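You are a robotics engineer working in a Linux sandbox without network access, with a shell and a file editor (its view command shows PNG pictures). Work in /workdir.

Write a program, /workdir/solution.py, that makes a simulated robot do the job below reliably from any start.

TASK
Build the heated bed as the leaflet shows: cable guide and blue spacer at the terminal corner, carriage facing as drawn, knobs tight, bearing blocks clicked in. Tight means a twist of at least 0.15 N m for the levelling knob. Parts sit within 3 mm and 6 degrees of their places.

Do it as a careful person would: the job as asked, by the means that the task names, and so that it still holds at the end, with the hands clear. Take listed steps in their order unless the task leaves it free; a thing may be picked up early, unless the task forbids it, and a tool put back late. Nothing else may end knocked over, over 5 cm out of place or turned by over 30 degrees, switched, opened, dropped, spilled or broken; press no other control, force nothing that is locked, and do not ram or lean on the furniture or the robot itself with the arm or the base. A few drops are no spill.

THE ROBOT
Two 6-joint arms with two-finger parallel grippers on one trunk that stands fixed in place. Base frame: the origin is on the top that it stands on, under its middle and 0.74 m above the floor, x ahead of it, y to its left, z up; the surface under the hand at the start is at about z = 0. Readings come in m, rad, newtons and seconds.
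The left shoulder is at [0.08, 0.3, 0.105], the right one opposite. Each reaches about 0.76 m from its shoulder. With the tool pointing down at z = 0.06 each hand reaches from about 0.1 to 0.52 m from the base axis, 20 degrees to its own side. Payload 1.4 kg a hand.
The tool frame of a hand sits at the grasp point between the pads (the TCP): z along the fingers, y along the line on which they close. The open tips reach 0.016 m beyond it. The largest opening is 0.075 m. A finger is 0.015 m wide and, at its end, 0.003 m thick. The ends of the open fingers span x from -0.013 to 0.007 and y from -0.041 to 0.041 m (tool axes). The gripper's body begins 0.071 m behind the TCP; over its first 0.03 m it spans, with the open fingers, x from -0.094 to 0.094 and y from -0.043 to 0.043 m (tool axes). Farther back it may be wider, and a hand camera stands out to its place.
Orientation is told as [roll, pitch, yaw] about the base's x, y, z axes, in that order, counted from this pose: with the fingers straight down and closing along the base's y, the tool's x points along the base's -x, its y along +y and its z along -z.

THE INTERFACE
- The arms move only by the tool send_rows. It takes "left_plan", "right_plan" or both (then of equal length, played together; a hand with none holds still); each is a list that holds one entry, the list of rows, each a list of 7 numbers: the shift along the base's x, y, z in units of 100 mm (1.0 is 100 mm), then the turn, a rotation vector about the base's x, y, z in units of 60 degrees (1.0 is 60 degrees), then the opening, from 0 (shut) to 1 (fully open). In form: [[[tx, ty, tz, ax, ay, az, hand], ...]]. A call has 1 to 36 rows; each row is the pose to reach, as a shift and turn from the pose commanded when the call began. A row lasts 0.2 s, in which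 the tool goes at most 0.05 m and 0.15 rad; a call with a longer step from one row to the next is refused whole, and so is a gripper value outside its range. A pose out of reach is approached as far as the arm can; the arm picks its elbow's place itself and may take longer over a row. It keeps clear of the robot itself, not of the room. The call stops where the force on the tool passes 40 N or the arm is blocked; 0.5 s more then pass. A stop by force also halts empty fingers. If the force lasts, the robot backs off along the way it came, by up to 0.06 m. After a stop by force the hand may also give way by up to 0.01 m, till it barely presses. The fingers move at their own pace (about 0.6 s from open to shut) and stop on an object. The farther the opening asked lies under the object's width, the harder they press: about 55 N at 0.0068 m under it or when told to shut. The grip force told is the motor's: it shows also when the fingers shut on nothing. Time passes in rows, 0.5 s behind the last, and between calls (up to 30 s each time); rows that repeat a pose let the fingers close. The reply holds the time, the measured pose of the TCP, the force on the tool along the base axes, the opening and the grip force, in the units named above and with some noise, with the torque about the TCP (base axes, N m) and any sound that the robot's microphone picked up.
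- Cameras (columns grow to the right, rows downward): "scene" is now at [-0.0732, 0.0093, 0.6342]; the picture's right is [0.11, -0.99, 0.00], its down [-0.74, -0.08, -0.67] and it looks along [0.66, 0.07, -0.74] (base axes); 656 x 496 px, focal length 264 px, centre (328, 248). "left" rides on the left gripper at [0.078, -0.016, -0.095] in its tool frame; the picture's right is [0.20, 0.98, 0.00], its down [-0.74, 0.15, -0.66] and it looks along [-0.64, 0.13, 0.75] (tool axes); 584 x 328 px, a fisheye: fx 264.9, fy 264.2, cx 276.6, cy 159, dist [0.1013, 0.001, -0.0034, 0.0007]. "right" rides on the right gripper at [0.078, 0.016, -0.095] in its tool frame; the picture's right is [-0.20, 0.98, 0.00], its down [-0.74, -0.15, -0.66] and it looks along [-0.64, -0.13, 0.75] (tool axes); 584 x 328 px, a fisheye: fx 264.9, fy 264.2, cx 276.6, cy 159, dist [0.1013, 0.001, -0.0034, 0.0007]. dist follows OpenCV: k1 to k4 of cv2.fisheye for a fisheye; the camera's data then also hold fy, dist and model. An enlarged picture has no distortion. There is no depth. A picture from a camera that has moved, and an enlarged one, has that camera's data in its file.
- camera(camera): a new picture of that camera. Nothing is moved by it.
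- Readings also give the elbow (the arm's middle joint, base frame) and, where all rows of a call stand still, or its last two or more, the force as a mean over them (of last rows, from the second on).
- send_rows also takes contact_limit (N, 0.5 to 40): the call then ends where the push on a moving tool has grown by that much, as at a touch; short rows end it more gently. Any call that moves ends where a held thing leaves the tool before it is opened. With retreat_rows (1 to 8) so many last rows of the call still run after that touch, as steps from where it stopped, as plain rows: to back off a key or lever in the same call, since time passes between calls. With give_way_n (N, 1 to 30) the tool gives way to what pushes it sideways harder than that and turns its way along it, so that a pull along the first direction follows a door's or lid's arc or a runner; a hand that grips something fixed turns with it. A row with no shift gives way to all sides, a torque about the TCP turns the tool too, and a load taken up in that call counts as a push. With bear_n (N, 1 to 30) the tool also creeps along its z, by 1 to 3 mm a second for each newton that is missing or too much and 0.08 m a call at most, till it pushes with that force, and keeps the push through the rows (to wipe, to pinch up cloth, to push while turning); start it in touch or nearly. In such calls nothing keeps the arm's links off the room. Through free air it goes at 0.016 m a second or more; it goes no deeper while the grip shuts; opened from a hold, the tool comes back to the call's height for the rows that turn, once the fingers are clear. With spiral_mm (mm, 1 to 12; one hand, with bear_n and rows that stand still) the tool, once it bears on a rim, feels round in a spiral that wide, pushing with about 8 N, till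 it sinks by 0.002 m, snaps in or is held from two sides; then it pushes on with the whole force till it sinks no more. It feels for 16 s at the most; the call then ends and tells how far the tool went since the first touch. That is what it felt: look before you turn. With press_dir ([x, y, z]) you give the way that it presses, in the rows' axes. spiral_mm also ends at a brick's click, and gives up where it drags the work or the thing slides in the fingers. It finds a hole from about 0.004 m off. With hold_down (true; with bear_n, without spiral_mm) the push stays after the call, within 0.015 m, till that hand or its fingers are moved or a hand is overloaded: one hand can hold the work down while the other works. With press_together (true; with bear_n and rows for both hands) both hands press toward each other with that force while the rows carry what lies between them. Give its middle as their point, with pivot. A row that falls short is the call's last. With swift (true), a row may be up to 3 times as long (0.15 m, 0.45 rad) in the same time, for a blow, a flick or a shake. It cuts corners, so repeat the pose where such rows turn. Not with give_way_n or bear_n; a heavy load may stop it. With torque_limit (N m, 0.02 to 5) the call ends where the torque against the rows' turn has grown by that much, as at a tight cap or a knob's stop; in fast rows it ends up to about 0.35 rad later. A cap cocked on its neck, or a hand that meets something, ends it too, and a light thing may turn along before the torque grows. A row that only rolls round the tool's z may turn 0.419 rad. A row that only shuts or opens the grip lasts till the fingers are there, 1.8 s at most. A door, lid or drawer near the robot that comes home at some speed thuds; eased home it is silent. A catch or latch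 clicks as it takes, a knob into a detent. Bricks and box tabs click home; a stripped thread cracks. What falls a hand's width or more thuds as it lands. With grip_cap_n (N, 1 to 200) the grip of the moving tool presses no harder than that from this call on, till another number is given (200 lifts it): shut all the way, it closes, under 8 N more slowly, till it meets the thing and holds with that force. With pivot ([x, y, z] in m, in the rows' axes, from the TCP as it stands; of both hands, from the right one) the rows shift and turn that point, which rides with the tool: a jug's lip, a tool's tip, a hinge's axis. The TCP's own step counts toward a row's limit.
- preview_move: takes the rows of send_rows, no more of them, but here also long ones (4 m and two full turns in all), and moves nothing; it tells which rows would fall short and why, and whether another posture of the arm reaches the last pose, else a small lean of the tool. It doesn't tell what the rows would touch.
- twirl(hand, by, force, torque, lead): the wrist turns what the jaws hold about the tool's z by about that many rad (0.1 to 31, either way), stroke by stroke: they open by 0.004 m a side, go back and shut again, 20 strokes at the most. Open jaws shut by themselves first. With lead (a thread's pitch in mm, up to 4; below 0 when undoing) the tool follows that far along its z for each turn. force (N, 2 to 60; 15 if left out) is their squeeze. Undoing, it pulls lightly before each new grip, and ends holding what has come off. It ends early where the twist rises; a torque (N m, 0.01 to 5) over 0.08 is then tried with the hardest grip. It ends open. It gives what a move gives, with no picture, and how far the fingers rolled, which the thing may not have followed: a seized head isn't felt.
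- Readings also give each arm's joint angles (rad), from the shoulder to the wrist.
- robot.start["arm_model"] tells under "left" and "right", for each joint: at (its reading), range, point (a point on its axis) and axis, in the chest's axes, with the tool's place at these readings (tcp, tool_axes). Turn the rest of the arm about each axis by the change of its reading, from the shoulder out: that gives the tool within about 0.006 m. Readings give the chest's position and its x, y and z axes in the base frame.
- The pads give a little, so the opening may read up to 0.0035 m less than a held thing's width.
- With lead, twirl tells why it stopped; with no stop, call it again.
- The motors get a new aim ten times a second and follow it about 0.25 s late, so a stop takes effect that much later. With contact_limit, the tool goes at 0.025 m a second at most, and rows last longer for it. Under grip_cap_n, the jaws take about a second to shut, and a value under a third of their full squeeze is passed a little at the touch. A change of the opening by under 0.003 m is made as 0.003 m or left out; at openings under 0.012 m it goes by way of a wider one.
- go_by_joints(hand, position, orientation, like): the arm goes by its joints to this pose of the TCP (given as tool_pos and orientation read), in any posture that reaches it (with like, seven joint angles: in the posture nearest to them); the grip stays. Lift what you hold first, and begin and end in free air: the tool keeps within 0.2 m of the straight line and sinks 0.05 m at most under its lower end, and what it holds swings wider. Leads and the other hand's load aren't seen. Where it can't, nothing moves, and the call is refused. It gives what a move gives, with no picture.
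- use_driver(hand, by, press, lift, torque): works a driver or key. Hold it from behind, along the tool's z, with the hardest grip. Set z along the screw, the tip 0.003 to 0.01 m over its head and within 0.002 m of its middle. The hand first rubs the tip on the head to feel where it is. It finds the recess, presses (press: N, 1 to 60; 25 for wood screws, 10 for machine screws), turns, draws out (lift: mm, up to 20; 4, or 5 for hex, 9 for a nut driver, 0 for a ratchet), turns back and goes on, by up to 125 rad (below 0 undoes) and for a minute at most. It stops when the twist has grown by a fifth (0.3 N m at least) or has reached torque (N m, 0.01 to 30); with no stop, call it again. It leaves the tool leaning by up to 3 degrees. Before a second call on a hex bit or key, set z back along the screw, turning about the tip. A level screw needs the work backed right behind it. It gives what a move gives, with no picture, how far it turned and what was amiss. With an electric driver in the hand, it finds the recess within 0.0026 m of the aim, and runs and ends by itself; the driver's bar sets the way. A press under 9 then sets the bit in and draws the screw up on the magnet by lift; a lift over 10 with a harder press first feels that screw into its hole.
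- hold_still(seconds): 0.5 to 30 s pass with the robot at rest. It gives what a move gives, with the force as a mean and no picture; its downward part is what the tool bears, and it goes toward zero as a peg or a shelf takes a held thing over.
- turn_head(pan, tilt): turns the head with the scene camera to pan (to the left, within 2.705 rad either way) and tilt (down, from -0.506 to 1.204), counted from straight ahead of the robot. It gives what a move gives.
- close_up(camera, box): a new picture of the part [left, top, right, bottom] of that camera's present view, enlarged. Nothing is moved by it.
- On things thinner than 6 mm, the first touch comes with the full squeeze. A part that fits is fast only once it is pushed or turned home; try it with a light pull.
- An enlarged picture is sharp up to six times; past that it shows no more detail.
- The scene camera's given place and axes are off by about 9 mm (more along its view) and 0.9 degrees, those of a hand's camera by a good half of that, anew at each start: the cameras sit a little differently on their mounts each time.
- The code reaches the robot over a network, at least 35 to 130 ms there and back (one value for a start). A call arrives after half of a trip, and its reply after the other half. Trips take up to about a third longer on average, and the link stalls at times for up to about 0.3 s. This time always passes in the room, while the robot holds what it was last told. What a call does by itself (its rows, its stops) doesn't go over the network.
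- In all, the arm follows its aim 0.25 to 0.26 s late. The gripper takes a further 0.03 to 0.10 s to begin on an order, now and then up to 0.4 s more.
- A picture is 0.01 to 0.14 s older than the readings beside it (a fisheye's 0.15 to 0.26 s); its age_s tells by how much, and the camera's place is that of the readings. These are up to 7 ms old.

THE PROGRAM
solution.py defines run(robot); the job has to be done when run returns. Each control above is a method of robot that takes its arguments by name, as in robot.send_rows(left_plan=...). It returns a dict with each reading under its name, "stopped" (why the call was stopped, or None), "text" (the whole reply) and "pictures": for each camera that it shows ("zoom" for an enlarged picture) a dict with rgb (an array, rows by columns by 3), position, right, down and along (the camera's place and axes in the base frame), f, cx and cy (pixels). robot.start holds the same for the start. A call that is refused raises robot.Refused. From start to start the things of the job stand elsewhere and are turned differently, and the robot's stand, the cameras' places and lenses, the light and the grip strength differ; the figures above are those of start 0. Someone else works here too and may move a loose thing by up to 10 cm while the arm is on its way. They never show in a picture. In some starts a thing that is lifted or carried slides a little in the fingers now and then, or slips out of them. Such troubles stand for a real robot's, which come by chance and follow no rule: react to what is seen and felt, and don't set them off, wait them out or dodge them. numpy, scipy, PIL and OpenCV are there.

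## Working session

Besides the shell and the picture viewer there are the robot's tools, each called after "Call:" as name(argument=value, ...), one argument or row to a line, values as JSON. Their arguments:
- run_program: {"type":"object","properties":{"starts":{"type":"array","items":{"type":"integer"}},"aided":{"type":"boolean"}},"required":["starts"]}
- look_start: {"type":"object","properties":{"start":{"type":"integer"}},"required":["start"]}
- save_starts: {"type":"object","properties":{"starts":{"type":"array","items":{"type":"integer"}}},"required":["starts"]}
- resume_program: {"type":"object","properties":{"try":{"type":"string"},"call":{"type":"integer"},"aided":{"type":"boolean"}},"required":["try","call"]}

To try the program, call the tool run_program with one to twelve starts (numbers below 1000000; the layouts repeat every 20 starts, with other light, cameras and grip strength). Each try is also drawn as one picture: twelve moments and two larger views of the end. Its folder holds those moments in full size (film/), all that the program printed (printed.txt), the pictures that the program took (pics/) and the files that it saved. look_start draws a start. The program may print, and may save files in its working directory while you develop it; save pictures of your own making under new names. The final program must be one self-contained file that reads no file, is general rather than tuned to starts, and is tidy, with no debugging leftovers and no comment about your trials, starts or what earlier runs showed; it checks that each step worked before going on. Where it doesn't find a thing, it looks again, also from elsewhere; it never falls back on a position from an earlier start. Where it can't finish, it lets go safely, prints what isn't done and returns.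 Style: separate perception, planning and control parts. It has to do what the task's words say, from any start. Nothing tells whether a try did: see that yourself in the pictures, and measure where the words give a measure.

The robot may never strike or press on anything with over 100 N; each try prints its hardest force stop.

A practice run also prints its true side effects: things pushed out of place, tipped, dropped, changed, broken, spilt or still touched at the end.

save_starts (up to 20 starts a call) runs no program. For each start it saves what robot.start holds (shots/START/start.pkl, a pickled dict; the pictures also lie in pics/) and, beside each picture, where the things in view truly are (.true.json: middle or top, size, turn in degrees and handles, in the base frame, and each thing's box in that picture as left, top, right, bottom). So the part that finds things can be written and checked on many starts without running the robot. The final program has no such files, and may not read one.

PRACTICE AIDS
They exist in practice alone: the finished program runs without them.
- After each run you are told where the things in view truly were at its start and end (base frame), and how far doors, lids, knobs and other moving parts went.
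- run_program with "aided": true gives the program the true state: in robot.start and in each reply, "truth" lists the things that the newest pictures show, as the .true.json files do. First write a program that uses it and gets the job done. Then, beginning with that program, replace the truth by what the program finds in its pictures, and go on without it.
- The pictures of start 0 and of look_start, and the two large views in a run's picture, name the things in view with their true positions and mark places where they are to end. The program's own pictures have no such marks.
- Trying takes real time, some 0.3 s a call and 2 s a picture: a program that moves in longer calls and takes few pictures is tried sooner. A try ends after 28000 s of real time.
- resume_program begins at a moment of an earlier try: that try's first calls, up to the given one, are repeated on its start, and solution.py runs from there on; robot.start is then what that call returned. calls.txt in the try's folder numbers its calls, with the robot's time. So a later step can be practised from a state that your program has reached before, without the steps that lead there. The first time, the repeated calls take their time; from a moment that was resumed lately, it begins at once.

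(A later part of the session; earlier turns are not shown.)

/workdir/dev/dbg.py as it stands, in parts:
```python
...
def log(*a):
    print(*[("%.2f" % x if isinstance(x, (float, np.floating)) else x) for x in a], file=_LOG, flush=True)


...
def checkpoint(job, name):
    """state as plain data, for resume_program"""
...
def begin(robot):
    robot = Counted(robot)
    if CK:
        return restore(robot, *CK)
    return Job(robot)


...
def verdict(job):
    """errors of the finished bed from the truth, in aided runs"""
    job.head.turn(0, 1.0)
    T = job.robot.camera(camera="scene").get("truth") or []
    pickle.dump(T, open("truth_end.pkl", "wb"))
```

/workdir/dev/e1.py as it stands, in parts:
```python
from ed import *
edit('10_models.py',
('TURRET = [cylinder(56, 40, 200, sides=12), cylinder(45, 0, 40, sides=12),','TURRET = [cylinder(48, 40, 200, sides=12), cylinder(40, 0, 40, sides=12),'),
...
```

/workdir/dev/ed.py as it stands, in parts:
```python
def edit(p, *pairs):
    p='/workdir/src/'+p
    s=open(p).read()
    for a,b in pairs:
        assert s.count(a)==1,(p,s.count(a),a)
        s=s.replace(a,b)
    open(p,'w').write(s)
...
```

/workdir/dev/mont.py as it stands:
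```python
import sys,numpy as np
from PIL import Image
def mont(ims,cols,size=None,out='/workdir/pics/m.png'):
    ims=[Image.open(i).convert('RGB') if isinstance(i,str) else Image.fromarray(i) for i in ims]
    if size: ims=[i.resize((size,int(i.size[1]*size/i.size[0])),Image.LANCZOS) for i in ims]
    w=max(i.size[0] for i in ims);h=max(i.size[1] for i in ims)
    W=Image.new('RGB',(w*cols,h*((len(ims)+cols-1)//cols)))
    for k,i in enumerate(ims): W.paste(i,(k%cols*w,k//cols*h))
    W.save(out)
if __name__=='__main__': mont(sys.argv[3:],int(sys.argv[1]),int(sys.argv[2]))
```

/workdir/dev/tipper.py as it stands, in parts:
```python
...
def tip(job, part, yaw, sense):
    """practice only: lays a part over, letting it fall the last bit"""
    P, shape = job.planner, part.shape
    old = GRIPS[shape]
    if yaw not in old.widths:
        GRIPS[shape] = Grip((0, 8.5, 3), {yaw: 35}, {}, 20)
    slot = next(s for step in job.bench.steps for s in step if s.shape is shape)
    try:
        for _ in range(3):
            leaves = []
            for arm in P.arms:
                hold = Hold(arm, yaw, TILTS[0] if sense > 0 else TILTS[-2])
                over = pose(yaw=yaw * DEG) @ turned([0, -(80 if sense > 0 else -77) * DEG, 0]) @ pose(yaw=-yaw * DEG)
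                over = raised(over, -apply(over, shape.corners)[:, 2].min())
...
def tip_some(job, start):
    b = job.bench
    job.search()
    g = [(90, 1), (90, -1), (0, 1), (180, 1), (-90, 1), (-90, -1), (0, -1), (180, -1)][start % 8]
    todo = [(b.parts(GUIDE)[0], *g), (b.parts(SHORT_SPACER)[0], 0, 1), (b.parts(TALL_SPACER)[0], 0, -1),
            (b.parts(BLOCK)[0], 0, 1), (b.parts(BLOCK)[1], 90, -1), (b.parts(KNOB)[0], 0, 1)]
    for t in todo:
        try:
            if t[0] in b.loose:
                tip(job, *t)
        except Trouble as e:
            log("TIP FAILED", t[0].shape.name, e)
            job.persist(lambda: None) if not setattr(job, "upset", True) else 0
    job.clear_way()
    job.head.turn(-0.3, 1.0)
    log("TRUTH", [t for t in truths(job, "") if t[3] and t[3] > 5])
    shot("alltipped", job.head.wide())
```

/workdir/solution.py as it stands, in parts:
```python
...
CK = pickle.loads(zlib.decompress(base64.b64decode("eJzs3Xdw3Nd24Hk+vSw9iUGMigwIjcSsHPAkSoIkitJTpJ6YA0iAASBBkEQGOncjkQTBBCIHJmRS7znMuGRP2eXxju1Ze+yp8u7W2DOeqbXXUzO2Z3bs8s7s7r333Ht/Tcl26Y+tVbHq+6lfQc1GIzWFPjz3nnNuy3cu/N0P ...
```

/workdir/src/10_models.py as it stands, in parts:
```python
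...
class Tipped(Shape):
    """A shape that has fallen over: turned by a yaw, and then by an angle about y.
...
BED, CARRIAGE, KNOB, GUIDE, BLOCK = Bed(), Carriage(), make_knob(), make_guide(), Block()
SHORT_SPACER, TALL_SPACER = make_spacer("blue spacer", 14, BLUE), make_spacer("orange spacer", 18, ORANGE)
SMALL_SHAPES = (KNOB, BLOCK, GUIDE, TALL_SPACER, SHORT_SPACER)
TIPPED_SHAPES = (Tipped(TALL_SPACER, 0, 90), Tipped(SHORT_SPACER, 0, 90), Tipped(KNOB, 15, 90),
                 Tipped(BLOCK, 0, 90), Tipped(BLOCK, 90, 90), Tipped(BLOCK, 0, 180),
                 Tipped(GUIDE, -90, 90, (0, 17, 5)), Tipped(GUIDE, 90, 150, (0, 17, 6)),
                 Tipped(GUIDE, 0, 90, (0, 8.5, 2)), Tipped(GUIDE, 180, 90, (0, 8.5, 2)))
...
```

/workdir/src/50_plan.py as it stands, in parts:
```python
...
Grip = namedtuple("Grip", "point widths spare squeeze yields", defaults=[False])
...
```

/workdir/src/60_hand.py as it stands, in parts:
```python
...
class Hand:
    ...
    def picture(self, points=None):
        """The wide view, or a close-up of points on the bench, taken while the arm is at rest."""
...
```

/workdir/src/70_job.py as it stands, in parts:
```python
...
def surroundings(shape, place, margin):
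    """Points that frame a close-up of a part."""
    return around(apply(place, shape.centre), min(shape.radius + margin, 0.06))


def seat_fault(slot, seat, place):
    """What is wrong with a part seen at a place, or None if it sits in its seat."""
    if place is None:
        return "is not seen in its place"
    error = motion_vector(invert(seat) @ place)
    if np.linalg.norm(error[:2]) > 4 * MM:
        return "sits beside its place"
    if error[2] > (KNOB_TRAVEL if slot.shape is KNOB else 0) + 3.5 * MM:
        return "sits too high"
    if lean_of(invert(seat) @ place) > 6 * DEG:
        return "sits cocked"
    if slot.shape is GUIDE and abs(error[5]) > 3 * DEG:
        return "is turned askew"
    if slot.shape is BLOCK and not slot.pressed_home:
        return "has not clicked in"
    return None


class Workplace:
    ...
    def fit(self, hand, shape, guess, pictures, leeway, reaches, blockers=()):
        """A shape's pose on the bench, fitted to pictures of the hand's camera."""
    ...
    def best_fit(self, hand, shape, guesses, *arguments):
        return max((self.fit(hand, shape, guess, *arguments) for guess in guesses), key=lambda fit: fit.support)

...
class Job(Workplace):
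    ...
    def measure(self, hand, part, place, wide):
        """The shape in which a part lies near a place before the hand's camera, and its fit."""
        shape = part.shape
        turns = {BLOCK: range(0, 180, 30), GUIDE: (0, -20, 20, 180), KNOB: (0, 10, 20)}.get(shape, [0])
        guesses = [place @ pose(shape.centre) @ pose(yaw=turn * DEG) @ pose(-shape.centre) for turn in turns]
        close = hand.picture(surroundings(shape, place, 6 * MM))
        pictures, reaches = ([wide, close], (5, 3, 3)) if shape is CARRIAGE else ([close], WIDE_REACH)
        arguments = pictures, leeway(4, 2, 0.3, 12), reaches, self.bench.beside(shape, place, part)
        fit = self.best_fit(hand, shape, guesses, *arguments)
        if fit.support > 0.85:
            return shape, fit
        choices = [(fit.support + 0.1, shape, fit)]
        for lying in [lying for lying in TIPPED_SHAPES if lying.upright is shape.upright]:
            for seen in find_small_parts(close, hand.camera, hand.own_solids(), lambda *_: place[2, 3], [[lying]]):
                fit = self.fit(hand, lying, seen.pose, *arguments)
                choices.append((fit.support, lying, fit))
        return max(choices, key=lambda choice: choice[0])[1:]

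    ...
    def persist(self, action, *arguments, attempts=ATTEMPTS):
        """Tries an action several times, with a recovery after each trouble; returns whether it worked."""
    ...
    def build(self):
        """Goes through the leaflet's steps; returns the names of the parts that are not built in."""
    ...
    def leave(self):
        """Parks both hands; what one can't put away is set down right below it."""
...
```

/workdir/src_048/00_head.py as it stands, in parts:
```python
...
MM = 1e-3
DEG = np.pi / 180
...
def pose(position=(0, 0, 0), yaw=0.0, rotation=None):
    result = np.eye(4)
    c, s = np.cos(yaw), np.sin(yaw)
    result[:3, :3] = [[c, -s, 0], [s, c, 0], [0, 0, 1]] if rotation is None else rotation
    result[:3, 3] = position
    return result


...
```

```bash
cd /workdir; grep -v "^   \.\|misfits\|preview\|tile\|  parts\|CHECKP" runs/051_start140/log.txt | cut -c1-175 | sed 's/\[[0-9. ]*\]$//'
```

```text
RIGHTING cable guide [0.249, -0.067, 0.018] 74.00 90
leg cable guide left 90 8.00 [262.2 -48.7 0.0 | -60.0 0.0]  [430.5 168.2 4.0 | -97.6 0.0] 0.65 0.15
  fit cable guide ['d002'] [264.1 -44.2 0.0 | 120.0 0.0] -> [260.8 -43.3 2.7 | 130.0 0.2] 0.22 42 
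  fit cable guide ['d003'] [265.1 -46.9 0.0 | 100.0 0.0] -> [266.1 -48.0 0.7 | 100.7 0.2] 0.13 26 
  fit cable guide ['d004'] [262.2 -41.9 0.0 | 140.0 0.0] -> [262.8 -40.6 -0.3 | 139.0 0.2] 0.20 34 
  fit cable guide ['d005'] [249.4 -52.7 0.0 | -60.0 0.0] -> [248.9 -54.5 1.6 | -69.1 0.1] 0.17 37 
  fit t6 cable guide ['d006'] [251.0 -53.2 0.0 | 165.0 0.0] -> [250.3 -53.4 0.6 | 163.9 0.2] 0.79 179 
leg cable guide right 0 -24.00 [250.3 -53.4 0.0 | 163.9 0.0] relay [285.0 -75.0 4.4 | 30.0 69.0] -0.23 -0.69
  fit t6 cable guide ['d008'] [250.3 -53.4 0.0 | 163.9 0.0] -> [251.3 -50.9 -1.6 | 164.1 0.2] 0.52 91 
TROUBLE attempt the t6 cable guide is not seen where it was 
leg cable guide right -90 8.00 [266.4 -55.6 -0.0 | 75.0 0.0] relay [264.3 -42.6 0.0 | 150.0 0.0] 0.75 0.89
  fit cable guide ['d014'] [246.9 -52.2 0.0 | -105.0 0.0] -> [240.6 -49.1 4.3 | -107.6 0.5] 0.26 55 
  fit cable guide ['d015'] [248.2 -49.5 0.0 | -125.0 0.0] -> [240.2 -48.9 4.3 | -107.9 0.6] 0.26 55 
  fit cable guide ['d016'] [246.7 -55.1 0.0 | -85.0 0.0] -> [240.9 -49.2 5.2 | -107.6 0.4] 0.25 54 
  fit cable guide ['d017'] [263.3 -56.6 0.0 | 75.0 0.0] -> [264.2 -57.8 -2.8 | 68.5 0.5] 0.36 57 
  fit t6 cable guide ['d018'] [250.6 -52.0 0.0 | 165.0 0.0] -> [250.8 -52.3 -1.2 | 163.9 0.6] 0.88 184 
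  fit t7 cable guide ['d019'] [261.4 -55.7 0.0 | -15.0 0.0] -> [255.5 -53.4 7.4 | -17.4 0.0] 0.39 72 
leg cable guide right 180 42.00 [250.8 -52.3 0.0 | 163.9 0.0] relay [260.0 -50.0 4.7 | -30.0 77.0] -0.09 -0.97
  fit cable guide ['d021'] [251.8 -52.2 0.0 | -105.0 0.0] -> [240.0 -47.3 3.9 | -108.5 0.7] 0.26 53 
  fit cable guide ['d022'] [253.1 -49.5 0.0 | -125.0 0.0] -> [239.1 -46.8 9.7 | -108.0 0.6] 0.39 81 
  fit cable guide ['d023'] [251.6 -55.1 0.0 | -85.0 0.0] -> [240.0 -47.3 7.7 | -107.3 0.1] 0.29 60 
  fit cable guide ['d024'] [268.2 -56.6 0.0 | 75.0 0.0] -> [264.0 -54.3 -0.6 | 73.9 0.1] 0.34 48 
  fit t6 cable guide ['d025'] [250.0 -50.2 0.0 | 165.0 0.0] -> [250.5 -50.4 -0.6 | 163.9 0.1] 0.85 167 
  fit t6 cable guide ['d026'] [250.5 -50.4 -0.6 | 163.9 0.0] -> [250.4 -49.5 -1.0 | 163.8 0.1] 0.69 123 
  fit t6 cable guide ['d027'] [261.7 -50.5 14.8 | -28.4 77.1] -> [261.1 -50.5 14.4 | -24.7 77.1] 0.96 99 
  in tool [5.1 0.0 20.5 | 0.8 138.2] -> [5.6 -0.1 20.6 | -0.0 138.2] [-0.55 -0.23  0.46  0.25 -0.06  0.82]
leg cable guide left 90 8.00 [237.9 -37.2 0.0 | -120.2 0.0]  [430.5 168.2 4.0 | -97.6 0.0] 0.84 0.15
  fit cable guide ['d029'] [237.9 -39.7 0.0 | -120.0 0.0] -> [238.3 -40.1 0.6 | -120.1 0.1] 1.00 193 
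  fit cable guide ['d030'] [239.7 -37.4 0.0 | -140.0 0.0] -> [238.3 -40.1 0.6 | -120.2 0.1] 1.00 193 
  fit cable guide ['d031'] [236.8 -42.5 0.0 | -100.0 0.0] -> [238.3 -40.1 0.6 | -120.1 0.1] 1.00 193 
  fit cable guide ['d032'] [252.6 -48.2 0.0 | 60.0 0.0] -> [250.3 -47.1 8.5 | 69.6 0.3] 0.30 47 
UPRIGHT cable guide [238.3 -40.1 0.0 | -120.1 0.0]
RIGHTING short spacer [0.189, -0.172, 0.008] -1.00 90
leg blue spacer left 0 15.00 [186.3 -157.7 0.0 | 0.0 0.0]  [430.5 168.2 8.0 | -97.6 0.0] 0.41 0.61
  fit blue spacer ['d034'] [188.1 -159.4 0.0 | 0.0 0.0] -> [187.3 -157.6 1.8 | -0.0 0.1] 0.37 69 
  fit t1 blue spacer ['d035'] [187.6 -158.2 0.0 | 90.0 0.0] -> [187.1 -156.7 1.9 | 89.2 0.2] 1.00 147 
leg blue spacer right 180 42.00 [187.1 -156.7 0.0 | 89.2 0.0] relay [185.0 -225.0 6.7 | 90.0 77.0] -0.09 -0.46
  fit blue spacer ['d037'] [188.2 -156.8 0.0 | 0.0 0.0] -> [188.0 -161.8 2.7 | -0.0 0.4] 0.34 69 
  fit t1 blue spacer ['d038'] [187.8 -158.5 0.0 | 90.0 0.0] -> [188.0 -157.7 -0.5 | 89.0 0.0] 0.94 137 
  fit t1 blue spacer ['d039'] [188.0 -157.7 -0.5 | -91.0 0.0] -> [188.7 -157.2 -0.7 | -90.6 0.1] 0.62 85 
  fit t1 blue spacer ['d040'] [183.5 -224.0 18.8 | 88.4 77.4] -> [183.3 -223.4 16.5 | 129.2 77.3] 1.00 44 
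  in tool [1.8 -0.0 21.2 | -0.5 138.2] -> [0.9 0.5 23.1 | -14.3 138.4] [-2.12  0.24 -1.07  0.01  0.06 10.52]
leg blue spacer left 0 28.00 [185.3 -235.0 0.0 | 89.7 0.0]  [430.5 168.2 8.0 | -97.6 0.0] -0.21 0.25
  fit blue spacer ['d042'] [182.7 -236.6 0.0 | 0.0 0.0] -> [181.3 -232.7 2.8 | -0.0 0.5] 1.00 197 
UPRIGHT blue spacer [181.3 -232.7 0.0 | -0.0 0.0]
RIGHTING tall spacer [0.257, -0.247, 0.008] 151.00 90
leg orange spacer 1 right 0 15.00 [255.8 -233.3 0.0 | 0.0 0.0]  [407.9 -0.3 4.0 | 37.4 0.0] 0.85 -0.01
  fit orange spacer ['d044'] [254.6 -232.5 0.0 | 0.0 0.0] -> [252.6 -231.9 0.8 | -0.0 0.1] 0.14 28 
  fit t0 orange spacer ['d045'] [255.3 -232.6 0.0 | 60.0 0.0] -> [256.1 -232.6 -1.0 | 61.1 0.5] 1.00 157 
leg orange spacer 1 right 180 42.00 [256.1 -232.6 0.0 | 61.1 0.0] relay [210.0 -300.0 8.6 | 60.0 77.0] -0.07 -0.25
  fit orange spacer ['d047'] [254.4 -235.7 -0.0 | 0.0 0.0] -> [260.8 -227.1 -5.3 | 0.0 0.3] 0.32 63 
  fit t0 orange spacer ['d048'] [255.8 -233.7 -0.0 | 60.0 0.0] -> [256.2 -233.1 -0.4 | 61.1 0.1] 1.00 154 
  fit t0 orange spacer ['d049'] [256.2 -233.1 -0.4 | -118.9 0.0] -> [256.8 -233.7 -0.6 | -118.9 0.1] 0.93 133 
  fit t0 orange spacer ['d050'] [209.3 -299.6 20.7 | 60.0 77.0] -> [209.2 -300.0 17.7 | 66.9 76.1] 0.97 63 
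  in tool [4.2 -0.0 19.9 | 0.2 138.0] -> [3.1 -0.3 22.4 | -2.3 138.9] [-3.   -0.08 -0.3   0.21  0.93  1.66]
leg orange spacer 1 right 0 15.00 [205.1 -308.5 0.0 | 60.1 0.0]  [407.9 -0.3 4.0 | 37.4 0.0] 0.75 -0.01
  fit orange spacer ['d052'] [205.4 -306.5 0.0 | 0.0 0.0] -> [204.9 -306.2 0.2 | -0.0 0.3] 1.00 196 
UPRIGHT orange spacer [204.9 -306.2 0.0 | -0.0 0.0]
RIGHTING levelling knob [0.302, -0.164, 0.02] -103.00 90
leg knob 1 left 0 28.00 [319.3 -138.7 0.0 | 0.0 0.0]  [430.5 168.2 25.0 | -7.6 0.0] 0.52 0.48
  fit knob ['d054'] [319.3 -138.7 0.0 | 0.0 0.0] -> [319.3 -138.7 -0.0 | -0.0 0.0] 0.00 0 
  fit knob ['d055'] [319.3 -138.7 0.0 | 10.0 0.0] -> [319.5 -134.5 3.6 | 20.4 0.1] 0.04 11 
  fit knob ['d056'] [319.3 -138.7 0.0 | 20.0 0.0] -> [321.0 -136.7 0.9 | 21.9 0.0] 0.04 11 
  fit t2 knob ['d057'] [302.6 -150.6 0.0 | 165.0 0.0] -> [302.7 -153.9 -2.5 | 169.5 0.2] 0.53 59 
TROUBLE attempt the t2 knob is not seen where it was 
leg knob 1 left 0 28.00 [308.6 -165.7 -0.0 | 15.0 0.0]  [430.5 168.2 25.0 | -7.6 0.0] 0.18 0.48
  fit knob ['d060'] [305.7 -164.0 -0.0 | 0.0 0.0] -> [303.3 -159.1 3.8 | -8.3 0.2] 0.10 24 
  fit knob ['d061'] [305.7 -164.0 -0.0 | 10.0 0.0] -> [306.3 -162.9 0.5 | 8.6 0.1] 0.06 14 
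  fit knob ['d062'] [305.7 -164.0 -0.0 | 20.0 0.0] -> [303.3 -159.1 3.8 | 21.7 0.2] 0.11 25 
  fit t2 knob ['d063'] [299.9 -150.4 -0.0 | 165.0 0.0] -> [299.2 -147.8 2.5 | 170.7 1.2] 0.57 95 
TROUBLE attempt the t2 knob is not seen where it was 
leg knob 1 left 0 28.00 [306.2 -165.0 0.0 | 0.0 0.0]  [430.5 168.2 25.0 | -7.6 0.0] 0.27 0.48
  fit knob ['d066'] [312.2 -163.0 0.0 | 15.0 0.0] -> [310.5 -160.8 -1.0 | 2.8 0.1] 0.17 44 
  fit knob ['d067'] [312.2 -163.0 0.0 | 25.0 0.0] -> [310.5 -160.4 0.4 | 24.6 0.2] 0.18 49 
  fit knob ['d068'] [312.2 -163.0 0.0 | 35.0 0.0] -> [310.5 -160.3 0.5 | 24.4 0.1] 0.17 47 
  fit t2 knob ['d069'] [301.8 -151.1 0.0 | 165.0 0.0] -> [303.5 -154.5 -1.8 | 168.9 0.9] 0.40 78 
  fit t2 knob ['d070'] [368.7 -180.9 0.0 | 0.0 0.0] -> [371.6 -185.4 1.0 | -6.2 0.0] 0.42 13 
TROUBLE attempt the t2 knob is not seen where it was 
bed d072 [335.0 95.2 -0.0 | -97.6 0.0] 0.99
leg knob 1 left 0 28.00 [309.8 -151.6 -0.0 | 15.0 0.0]  [430.5 168.2 25.0 | -7.6 0.0] 0.33 0.48
  fit knob ['d077'] [314.3 -160.6 0.0 | 0.0 0.0] -> [306.2 -152.8 9.3 | 1.2 0.5] 0.16 46 
  fit knob ['d078'] [314.3 -160.6 0.0 | 10.0 0.0] -> [307.4 -154.0 8.7 | 2.8 0.2] 0.16 45 
  fit knob ['d079'] [314.3 -160.6 0.0 | 20.0 0.0] -> [307.2 -154.5 7.9 | 21.3 0.1] 0.13 38 
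  fit t2 knob ['d080'] [303.1 -151.0 0.0 | 150.0 0.0] -> [303.0 -150.9 -0.5 | 151.7 0.4] 0.26 60 
TROUBLE attempt the t2 knob is not seen where it was 
leg knob 1 left 0 28.00 [312.4 -159.5 0.0 | 0.0 0.0]  [430.5 168.2 25.0 | -7.6 0.0] 0.04 0.48
  fit t2 knob ['d083'] [301.7 -153.5 -0.0 | 0.0 0.0] -> [299.7 -154.6 -2.4 | -11.6 0.4] 0.78 51 
  fit t2 knob ['d084'] [301.9 -153.7 -0.0 | 0.0 0.0] -> [299.7 -154.6 -2.4 | -11.6 0.3] 0.83 54 
  fit t2 knob ['d085'] [304.5 -258.7 -0.0 | 60.0 0.0] -> [303.3 -258.8 2.6 | 37.7 0.1] 0.41 14 
leg knob 1 right 0 8.00 [299.7 -154.6 -0.0 | -11.6 0.0] relay [160.0 -75.0 0.0 | 90.0 0.0] 0.83 0.84
  fit knob ['d087'] [311.0 -151.7 0.0 | 15.0 0.0] -> [302.5 -149.1 7.8 | 18.6 0.1] 0.19 51 
  fit knob ['d088'] [311.0 -151.7 0.0 | 25.0 0.0] -> [304.9 -149.4 5.3 | 21.4 0.4] 0.17 44 
  fit knob ['d089'] [311.0 -151.7 0.0 | 35.0 0.0] -> [312.4 -154.3 -4.1 | 39.9 0.2] 0.14 33 
  fit t2 knob ['d090'] [300.4 -148.5 -0.0 | 165.0 0.0] -> [303.2 -149.2 -3.5 | 159.0 0.8] 0.31 55 
TROUBLE attempt the t2 knob is not seen where it was 
RIGHTING bearing block [0.408, -0.3, 0.016] -16.00 90
leg bearing block 1 right 0 28.00 [424.4 -306.4 -0.0 | 15.0 0.0]  [363.5 127.7 25.0 | 82.4 0.0] 0.38 -0.02
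  fit bearing block ['d093'] [413.9 -283.8 0.0 | 90.0 0.0] -> [417.8 -282.9 -5.0 | 83.1 0.2] 0.28 79 
  fit bearing block ['d094'] [413.9 -283.8 0.0 | 120.0 0.0] -> [415.8 -283.9 -2.0 | 118.6 0.1] 0.13 35 
  fit bearing block ['d095'] [413.9 -283.8 0.0 | 150.0 0.0] -> [413.2 -284.1 -1.7 | 144.5 0.2] 0.17 44 
  fit bearing block ['d096'] [413.9 -283.8 0.0 | 180.0 0.0] -> [419.8 -282.1 -2.7 | -167.7 0.3] 0.31 80 
  fit bearing block ['d097'] [413.9 -283.8 0.0 | -150.0 0.0] -> [419.1 -279.9 -3.4 | -152.6 0.2] 0.31 81 
  fit bearing block ['d098'] [413.9 -283.8 0.0 | -120.0 0.0] -> [418.3 -281.1 -5.1 | -105.9 0.4] 0.32 81 
  fit t3 bearing block ['d099'] [414.9 -284.3 0.0 | -90.0 0.0] -> [410.2 -286.1 3.3 | -81.7 0.3] 0.29 64 
  fit t4 bearing block ['d100'] [407.7 -286.2 0.0 | -105.0 0.0] -> [408.4 -285.9 -0.6 | -106.1 0.8] 0.86 192 
  fit t5 bearing block ['d101'] [410.7 -283.1 0.0 | 135.0 0.0] -> [411.2 -282.5 -0.2 | 132.0 0.2] 0.32 68 
leg bearing block 1 right 180 42.00 [408.4 -285.9 0.0 | -106.1 0.0] relay [285.0 -350.0 12.7 | 60.0 77.0] -0.15 -0.27
  fit bearing block ['d103'] [409.4 -278.0 -0.0 | 165.0 0.0] -> [409.1 -277.9 -3.4 | 162.8 0.0] 0.46 125 
  fit bearing block ['d104'] [409.4 -278.0 -0.0 | -165.0 0.0] -> [410.8 -279.4 -2.4 | -179.0 0.0] 0.07 19 
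  fit bearing block ['d105'] [409.4 -278.0 -0.0 | -135.0 0.0] -> [409.2 -281.2 -0.2 | -150.2 0.1] 0.08 23 
  fit bearing block ['d106'] [409.4 -278.0 -0.0 | -105.0 0.0] -> [402.5 -285.6 0.3 | -116.5 0.0] 0.28 85 
  fit bearing block ['d107'] [409.4 -278.0 -0.0 | -75.0 0.0] -> [405.0 -284.6 2.9 | -60.4 0.3] 0.07 20 
  fit bearing block ['d108'] [409.4 -278.0 -0.0 | -45.0 0.0] -> [405.1 -291.5 6.3 | -26.5 0.4] 0.33 96 
  fit t4 bearing block ['d109'] [406.6 -286.0 0.0 | -105.0 0.0] -> [406.7 -285.4 -0.1 | -106.1 0.4] 0.85 151 
  fit t5 bearing block ['d110'] [408.5 -279.7 -0.0 | 165.0 0.0] -> [404.4 -292.1 6.9 | 162.6 1.0] 0.48 117 
  fit t4 bearing block ['d111'] [406.7 -285.4 -0.1 | -106.1 0.0] -> [407.3 -286.1 -0.7 | -105.5 0.1] 0.58 107 
  fit t4 bearing block ['d112'] [283.5 -349.6 24.1 | 59.4 76.9] -> [283.9 -349.3 24.3 | 59.2 77.0] 0.99 116 
  in tool [10.5 -0.0 24.9 | -0.6 137.6] -> [11.3 -0.1 24.9 | -0.6 137.5] [ 0.34 -0.16 -0.46 -0.04 -0.05 -0.03]
leg bearing block 1 right 0 28.00 [276.4 -365.6 0.0 | 150.0 0.0]  [363.5 127.7 25.0 | 82.4 0.0] 0.50 -0.02
  fit bearing block ['d114'] [280.7 -359.3 -0.0 | 150.0 0.0] -> [279.8 -358.9 0.7 | 149.7 0.3] 1.00 322 
  fit bearing block ['d115'] [280.7 -359.3 -0.0 | 180.0 0.0] -> [279.9 -358.9 0.7 | 149.7 0.3] 1.00 322 
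  fit bearing block ['d116'] [280.7 -359.3 -0.0 | -150.0 0.0] -> [281.6 -361.9 -4.2 | -156.1 0.5] 0.23 70 
  fit bearing block ['d117'] [280.7 -359.3 -0.0 | -120.0 0.0] -> [275.4 -356.3 -2.0 | -120.1 0.1] 0.11 34 
  fit bearing block ['d118'] [280.7 -359.3 -0.0 | -90.0 0.0] -> [285.8 -362.5 -6.6 | -87.6 0.8] 0.26 80 
  fit bearing block ['d119'] [280.7 -359.3 -0.0 | -60.0 0.0] -> [279.8 -358.9 0.7 | -30.4 0.3] 1.00 323 
UPRIGHT bearing block [279.8 -358.9 -0.0 | -30.4 0.0]
RIGHTING bearing block [0.453, -0.357, 0.011] -50.00 90
leg bearing block 1 right 0 28.00 [450.1 -343.7 -0.0 | 135.0 0.0]  [363.5 127.7 25.0 | 82.4 0.0] 0.41 -0.02
  fit bearing block ['d121'] [454.0 -342.8 -0.0 | 135.0 0.0] -> [457.1 -347.5 -4.2 | 130.1 0.7] 0.56 170 
  fit bearing block ['d122'] [454.0 -342.8 -0.0 | 165.0 0.0] -> [457.1 -347.5 -4.2 | 130.2 0.8] 0.56 170 
  fit bearing block ['d123'] [454.0 -342.8 -0.0 | -165.0 0.0] -> [455.1 -346.0 -2.9 | -169.9 0.4] 0.16 48 
  fit bearing block ['d124'] [454.0 -342.8 -0.0 | -135.0 0.0] -> [449.6 -336.8 -0.8 | -116.4 0.3] 0.16 52 
  fit bearing block ['d125'] [454.0 -342.8 -0.0 | -105.0 0.0] -> [457.7 -348.0 -7.0 | -103.0 0.2] 0.18 54 
  fit bearing block ['d126'] [454.0 -342.8 -0.0 | -75.0 0.0] -> [457.0 -347.5 -4.3 | -50.0 0.6] 0.57 171 
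  fit t3 bearing block ['d127'] [453.6 -342.6 -0.0 | 135.0 0.0] -> [453.0 -342.7 0.2 | 130.2 0.6] 1.00 255 
  fit t4 bearing block ['d128'] [450.5 -338.6 0.0 | 75.0 0.0] -> [444.3 -330.8 4.4 | 77.7 0.1] 0.24 70 
  fit t5 bearing block ['d129'] [451.8 -340.4 -0.0 | 135.0 0.0] -> [454.8 -344.8 -4.1 | 130.2 1.1] 0.78 199 
leg bearing block 1 right 180 42.00 [453.0 -342.7 -0.0 | 130.2 0.0] relay [385.0 -350.0 12.5 | -90.0 77.0] 0.02 -0.31
  fit bearing block ['d131'] [453.7 -342.0 -0.0 | 135.0 0.0] -> [452.4 -340.4 3.9 | 130.4 0.0] 0.52 110 
  fit bearing block ['d132'] [453.7 -342.0 -0.0 | 165.0 0.0] -> [452.4 -340.4 3.9 | 130.4 0.1] 0.54 113 
  fit bearing block ['d133'] [453.7 -342.0 -0.0 | -165.0 0.0] -> [455.6 -346.7 0.6 | -170.6 0.0] 0.21 45 
  fit bearing block ['d134'] [453.7 -342.0 -0.0 | -135.0 0.0] -> [453.5 -342.1 0.2 | -116.7 0.3] 0.33 73 
  fit bearing block ['d135'] [453.7 -342.0 -0.0 | -105.0 0.0] -> [456.7 -347.3 -2.2 | -111.0 0.1] 0.35 75 
  fit bearing block ['d136'] [453.7 -342.0 -0.0 | -75.0 0.0] -> [452.4 -340.4 3.9 | -49.7 0.0] 0.54 113 
  fit t3 bearing block ['d137'] [456.5 -345.9 -0.0 | -45.0 0.0] -> [453.6 -341.9 3.9 | -49.8 0.1] 0.71 96 
  fit t5 bearing block ['d138'] [451.0 -340.1 -0.0 | 120.0 0.0] -> [452.3 -340.4 2.0 | 130.3 0.0] 0.69 101 
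leg bearing block 1 right 0 8.00 [453.6 -341.9 -0.0 | -49.8 0.0] relay [385.0 -350.0 0.0 | 90.0 0.0] 0.82 0.60
  fit bearing block ['d140'] [453.0 -343.6 0.0 | 135.0 0.0] -> [449.6 -339.5 7.8 | 130.0 0.4] 0.61 191 
  fit bearing block ['d141'] [453.0 -343.6 0.0 | 165.0 0.0] -> [452.8 -342.6 1.4 | 133.6 1.2] 0.24 72 
  fit bearing block ['d142'] [453.0 -343.6 0.0 | -165.0 0.0] -> [453.3 -346.6 -6.2 | -169.7 0.3] 0.12 38 
  fit bearing block ['d143'] [453.0 -343.6 0.0 | -135.0 0.0] -> [451.9 -343.6 1.6 | -115.7 0.6] 0.16 54 
  fit bearing block ['d144'] [453.0 -343.6 0.0 | -105.0 0.0] -> [453.1 -346.5 -5.6 | -110.7 0.7] 0.16 51 
  fit bearing block ['d145'] [453.0 -343.6 0.0 | -75.0 0.0] -> [449.5 -339.6 7.7 | -50.4 0.8] 0.61 193 
  fit t3 bearing block ['d146'] [453.6 -344.8 0.0 | -45.0 0.0] -> [452.6 -343.2 2.9 | -50.0 0.2] 0.85 217 
  fit t4 bearing block ['d147'] [450.7 -339.8 0.0 | 60.0 0.0] -> [449.1 -337.2 3.0 | 62.6 0.7] 0.21 54 
  fit t5 bearing block ['d148'] [451.2 -341.3 0.0 | 135.0 0.0] -> [449.2 -339.3 4.3 | 129.5 0.8] 0.74 191 
  fit t3 bearing block ['d149'] [452.6 -343.2 2.9 | -50.0 0.0] -> [452.7 -342.6 3.4 | -49.7 0.3] 0.84 244 
  fit t3 bearing block ['d150'] [385.7 -350.0 10.5 | 90.2 0.3] -> [385.0 -349.0 10.6 | 90.2 0.2] 0.93 164 
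  in tool [1.3 -0.0 21.0 | 179.7 171.8] -> [1.2 -0.2 21.1 | 179.9 171.9] [ 1.    0.65  0.04  0.08 -0.06 -0.03]
leg bearing block 1 right 180 35.00 [385.4 -350.4 0.0 | 89.9 0.0] relay [385.0 -350.0 12.0 | -90.0 70.0] 0.04 -0.62
  fit bearing block ['d152'] [385.5 -346.8 -0.0 | 90.0 0.0] -> [383.9 -356.6 -6.6 | 93.9 2.1] 0.55 148 
  fit bearing block ['d153'] [385.5 -346.8 -0.0 | 120.0 0.0] -> [383.9 -354.8 -5.5 | 94.0 0.8] 0.50 134 
  fit bearing block ['d154'] [385.5 -346.8 -0.0 | 150.0 0.0] -> [382.0 -355.5 -8.0 | 137.2 0.4] 0.26 69 
  fit bearing block ['d155'] [385.5 -346.8 -0.0 | 180.0 0.0] -> [389.6 -321.5 7.4 | -177.9 0.7] 0.32 97 
  fit bearing block ['d156'] [385.5 -346.8 -0.0 | -150.0 0.0] -> [384.1 -353.0 -1.6 | -156.4 0.3] 0.27 73 
  fit bearing block ['d157'] [385.5 -346.8 -0.0 | -120.0 0.0] -> [385.1 -352.4 -3.3 | -89.8 1.6] 0.55 149 
  fit t3 bearing block ['d158'] [384.9 -350.7 -0.0 | -90.0 0.0] -> [385.1 -350.7 0.0 | -90.0 0.2] 1.00 219 
  fit t5 bearing block ['d159'] [384.9 -344.1 -0.0 | 90.0 0.0] -> [384.3 -353.8 -6.8 | 92.3 1.3] 0.82 179 
leg bearing block 1 right 0 -24.00 [385.1 -350.7 -0.0 | -90.0 0.0] relay [385.0 -350.0 11.9 | 0.0 69.0] -0.28 -0.71
  fit bearing block ['d161'] [384.3 -350.5 0.0 | 90.0 0.0] -> [383.7 -348.0 4.2 | 88.7 2.7] 0.42 128 
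  fit bearing block ['d162'] [384.3 -350.5 0.0 | 120.0 0.0] -> [384.0 -349.2 3.9 | 95.2 1.1] 0.21 64 
  fit bearing block ['d163'] [384.3 -350.5 0.0 | 150.0 0.0] -> [382.3 -349.7 -2.0 | 153.1 0.4] 0.09 24 
  fit bearing block ['d164'] [384.3 -350.5 0.0 | 180.0 0.0] -> [388.2 -353.1 2.8 | 179.4 0.0] 0.36 98 
  fit bearing block ['d165'] [384.3 -350.5 0.0 | -150.0 0.0] -> [382.5 -348.3 1.7 | -155.3 0.2] 0.10 29 
  fit bearing block ['d166'] [384.3 -350.5 0.0 | -120.0 0.0] -> [384.2 -349.3 3.5 | -96.4 0.4] 0.21 64 
  fit t3 bearing block ['d167'] [383.3 -350.4 0.0 | -90.0 0.0] -> [383.2 -350.2 0.1 | -90.6 0.5] 0.95 218 
  fit t4 bearing block ['d168'] [384.6 -348.8 0.0 | 0.0 0.0] -> [386.4 -347.3 13.7 | -0.0 3.6] 0.77 165 
  fit t5 bearing block ['d169'] [383.8 -349.4 0.0 | 90.0 0.0] -> [383.2 -348.2 -3.9 | 89.5 0.3] 0.67 145 
  fit t3 bearing block ['d170'] [383.2 -350.2 0.1 | -90.6 0.0] -> [383.7 -351.3 -0.3 | -90.4 0.3] 0.93 236 
  fit t3 bearing block ['d171'] [381.3 -348.1 21.3 | -0.0 68.3] -> [383.1 -348.1 21.3 | -0.1 66.9] 0.84 147 
  in tool [-2.8 -0.1 22.2 | 179.9 156.0] -> [-3.2 0.1 23.2 | 180.0 157.4] [ 0.66 -0.07 -1.64  1.68  1.43 -0.06]
leg bearing block 1 right 0 28.00 [371.6 -350.3 0.0 | -0.2 0.0]  [363.5 127.7 25.0 | 82.4 0.0] 0.48 -0.02
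  fit bearing block ['d173'] [373.7 -350.7 -0.0 | 0.0 0.0] -> [373.0 -350.8 0.4 | -1.2 0.3] 0.99 278 
  fit bearing block ['d174'] [373.7 -350.7 -0.0 | 30.0 0.0] -> [373.0 -350.8 0.4 | -1.2 0.2] 0.99 278 
  fit bearing block ['d175'] [373.7 -350.7 -0.0 | 60.0 0.0] -> [375.7 -353.4 -4.6 | 50.9 0.9] 0.23 61 
  fit bearing block ['d176'] [373.7 -350.7 -0.0 | 90.0 0.0] -> [373.0 -354.5 6.0 | 88.5 0.2] 0.26 75 
  fit bearing block ['d177'] [373.7 -350.7 -0.0 | 120.0 0.0] -> [380.3 -351.9 -7.1 | 118.7 0.5] 0.26 68 
  fit bearing block ['d178'] [373.7 -350.7 -0.0 | 150.0 0.0] -> [373.0 -350.8 0.4 | 178.7 0.3] 0.99 278 
UPRIGHT bearing block [373.0 -350.8 -0.0 | -1.2 0.0]
TRUTH [('levelling knob', [0.302, -0.164, 0.02], -103.0, 90)]
```

```bash
cd /workdir; python3 dev/mont.py 4 330 runs/051_start140/d{057,063,069,080,090,008,026,039}_*.jpg
```

```text
(no output)
```

View /workdir/pics/m.png

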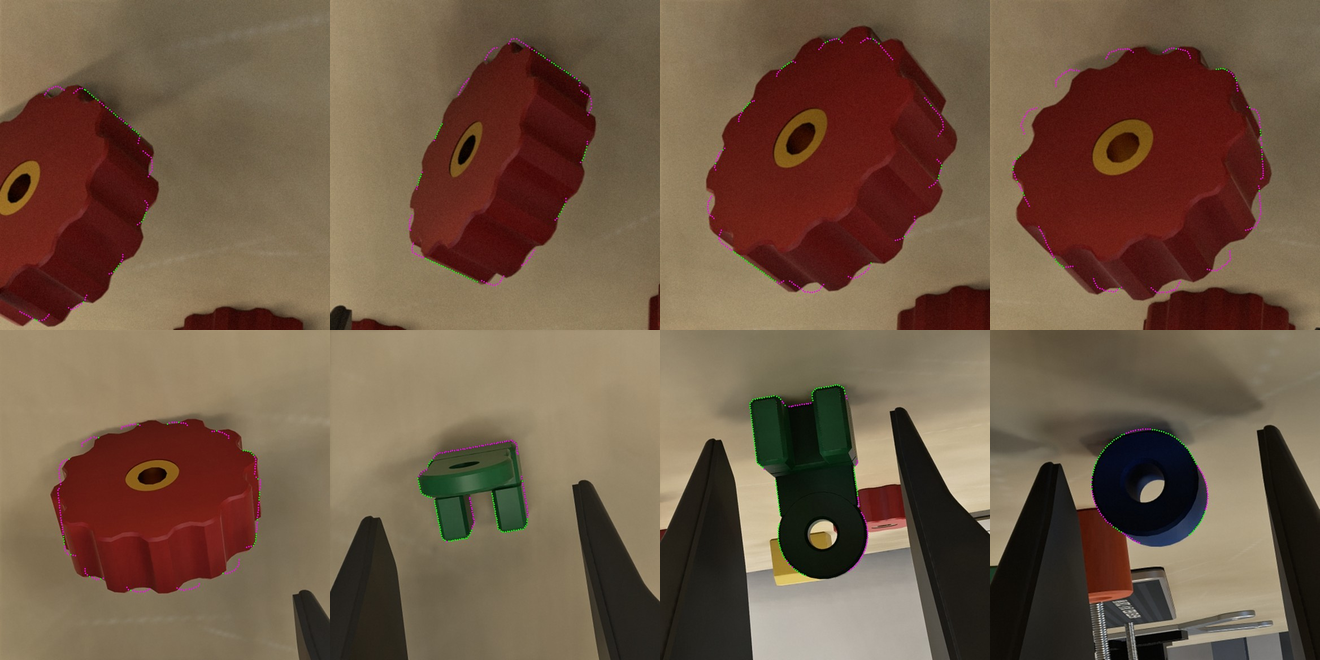

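```bash
cd /workdir/dev; python3 - <<'EOF'
from ed import *
edit('10_models.py',
('''Tipped(SHORT_SPACER, 0, 90), Tipped(KNOB, 15, 90),
''','''Tipped(SHORT_SPACER, 0, 90),
                 Tipped(KNOB, 0, 90), Tipped(KNOB, 10, 90), Tipped(KNOB, 20, 90),
'''))
edit('70_job.py',
('''        turns = {BLOCK: range(0, 180, 30), GUIDE: (0, -20, 20, 180), KNOB: (0, 10, 20)}.get(shape, [0])
        guesses = [place @ pose(shape.centre) @ pose(yaw=turn * DEG) @ pose(-shape.centre) for turn in turns]
        close = hand.picture(surroundings(shape, place, 6 * MM))
''','''        close = hand.picture(surroundings(shape, place, 6 * MM))
'''),
('''        fit = self.best_fit(hand, shape, guesses, *arguments)
        if fit.support > 0.85:''','''        fit = self.best_fit(hand, shape, look_alikes(shape, place), *arguments)
        if fit.support > 0.85:'''),
('''                fit = self.fit(hand, lying, seen.pose, *arguments)
''','''                fit = self.best_fit(hand, lying, look_alikes(lying, seen.pose), *arguments)
'''),
('''def seat_fault(''','''def look_alikes(shape, place):
    """The poses that a rough sight of a part may have mistaken for this one."""
    turns = {BLOCK: range(0, 180, 30), GUIDE: (0, -20, 20, 180), KNOB: (0, 10, 20)}.get(shape, [0])
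    return [place @ pose(shape.centre) @ pose(yaw=turn * DEG) @ pose(-shape.centre)
            for turn in (turns if shape.upright is shape else (0, 180))]


def seat_fault('''))
s=open('tipper.py').read()
s=s.replace("Grip((0, 8.5, 3), {yaw: 35}, {}, 20)","Grip((0, 19.5, 5.5), {yaw: 13}, {}, 20)")
s=s.replace("[start % 8]","[start % 8 if start % 3 else 2 + start % 2]")
open('tipper.py','w').write(s)
EOF
cat > x19.py <<'EOF'


def run(robot):
    job = begin(robot)
    try:
        if not CK:
            job.persist(job.prepare)
            tip_some(job, int(abs(job.bench.bed[0, 3]) * 1e5))
            checkpoint(job, "tipped")
            job.resumed = 1
        undone = job.build()
        job.leave()
        print("undone", undone)
        checkpoint(job, "end")
        verdict(job)
    except Exception:
        log(traceback.format_exc())
        print("failed")
EOF
python3 build.py dev/tipper.py dev/x19.py
```

```text
2560 lines
```

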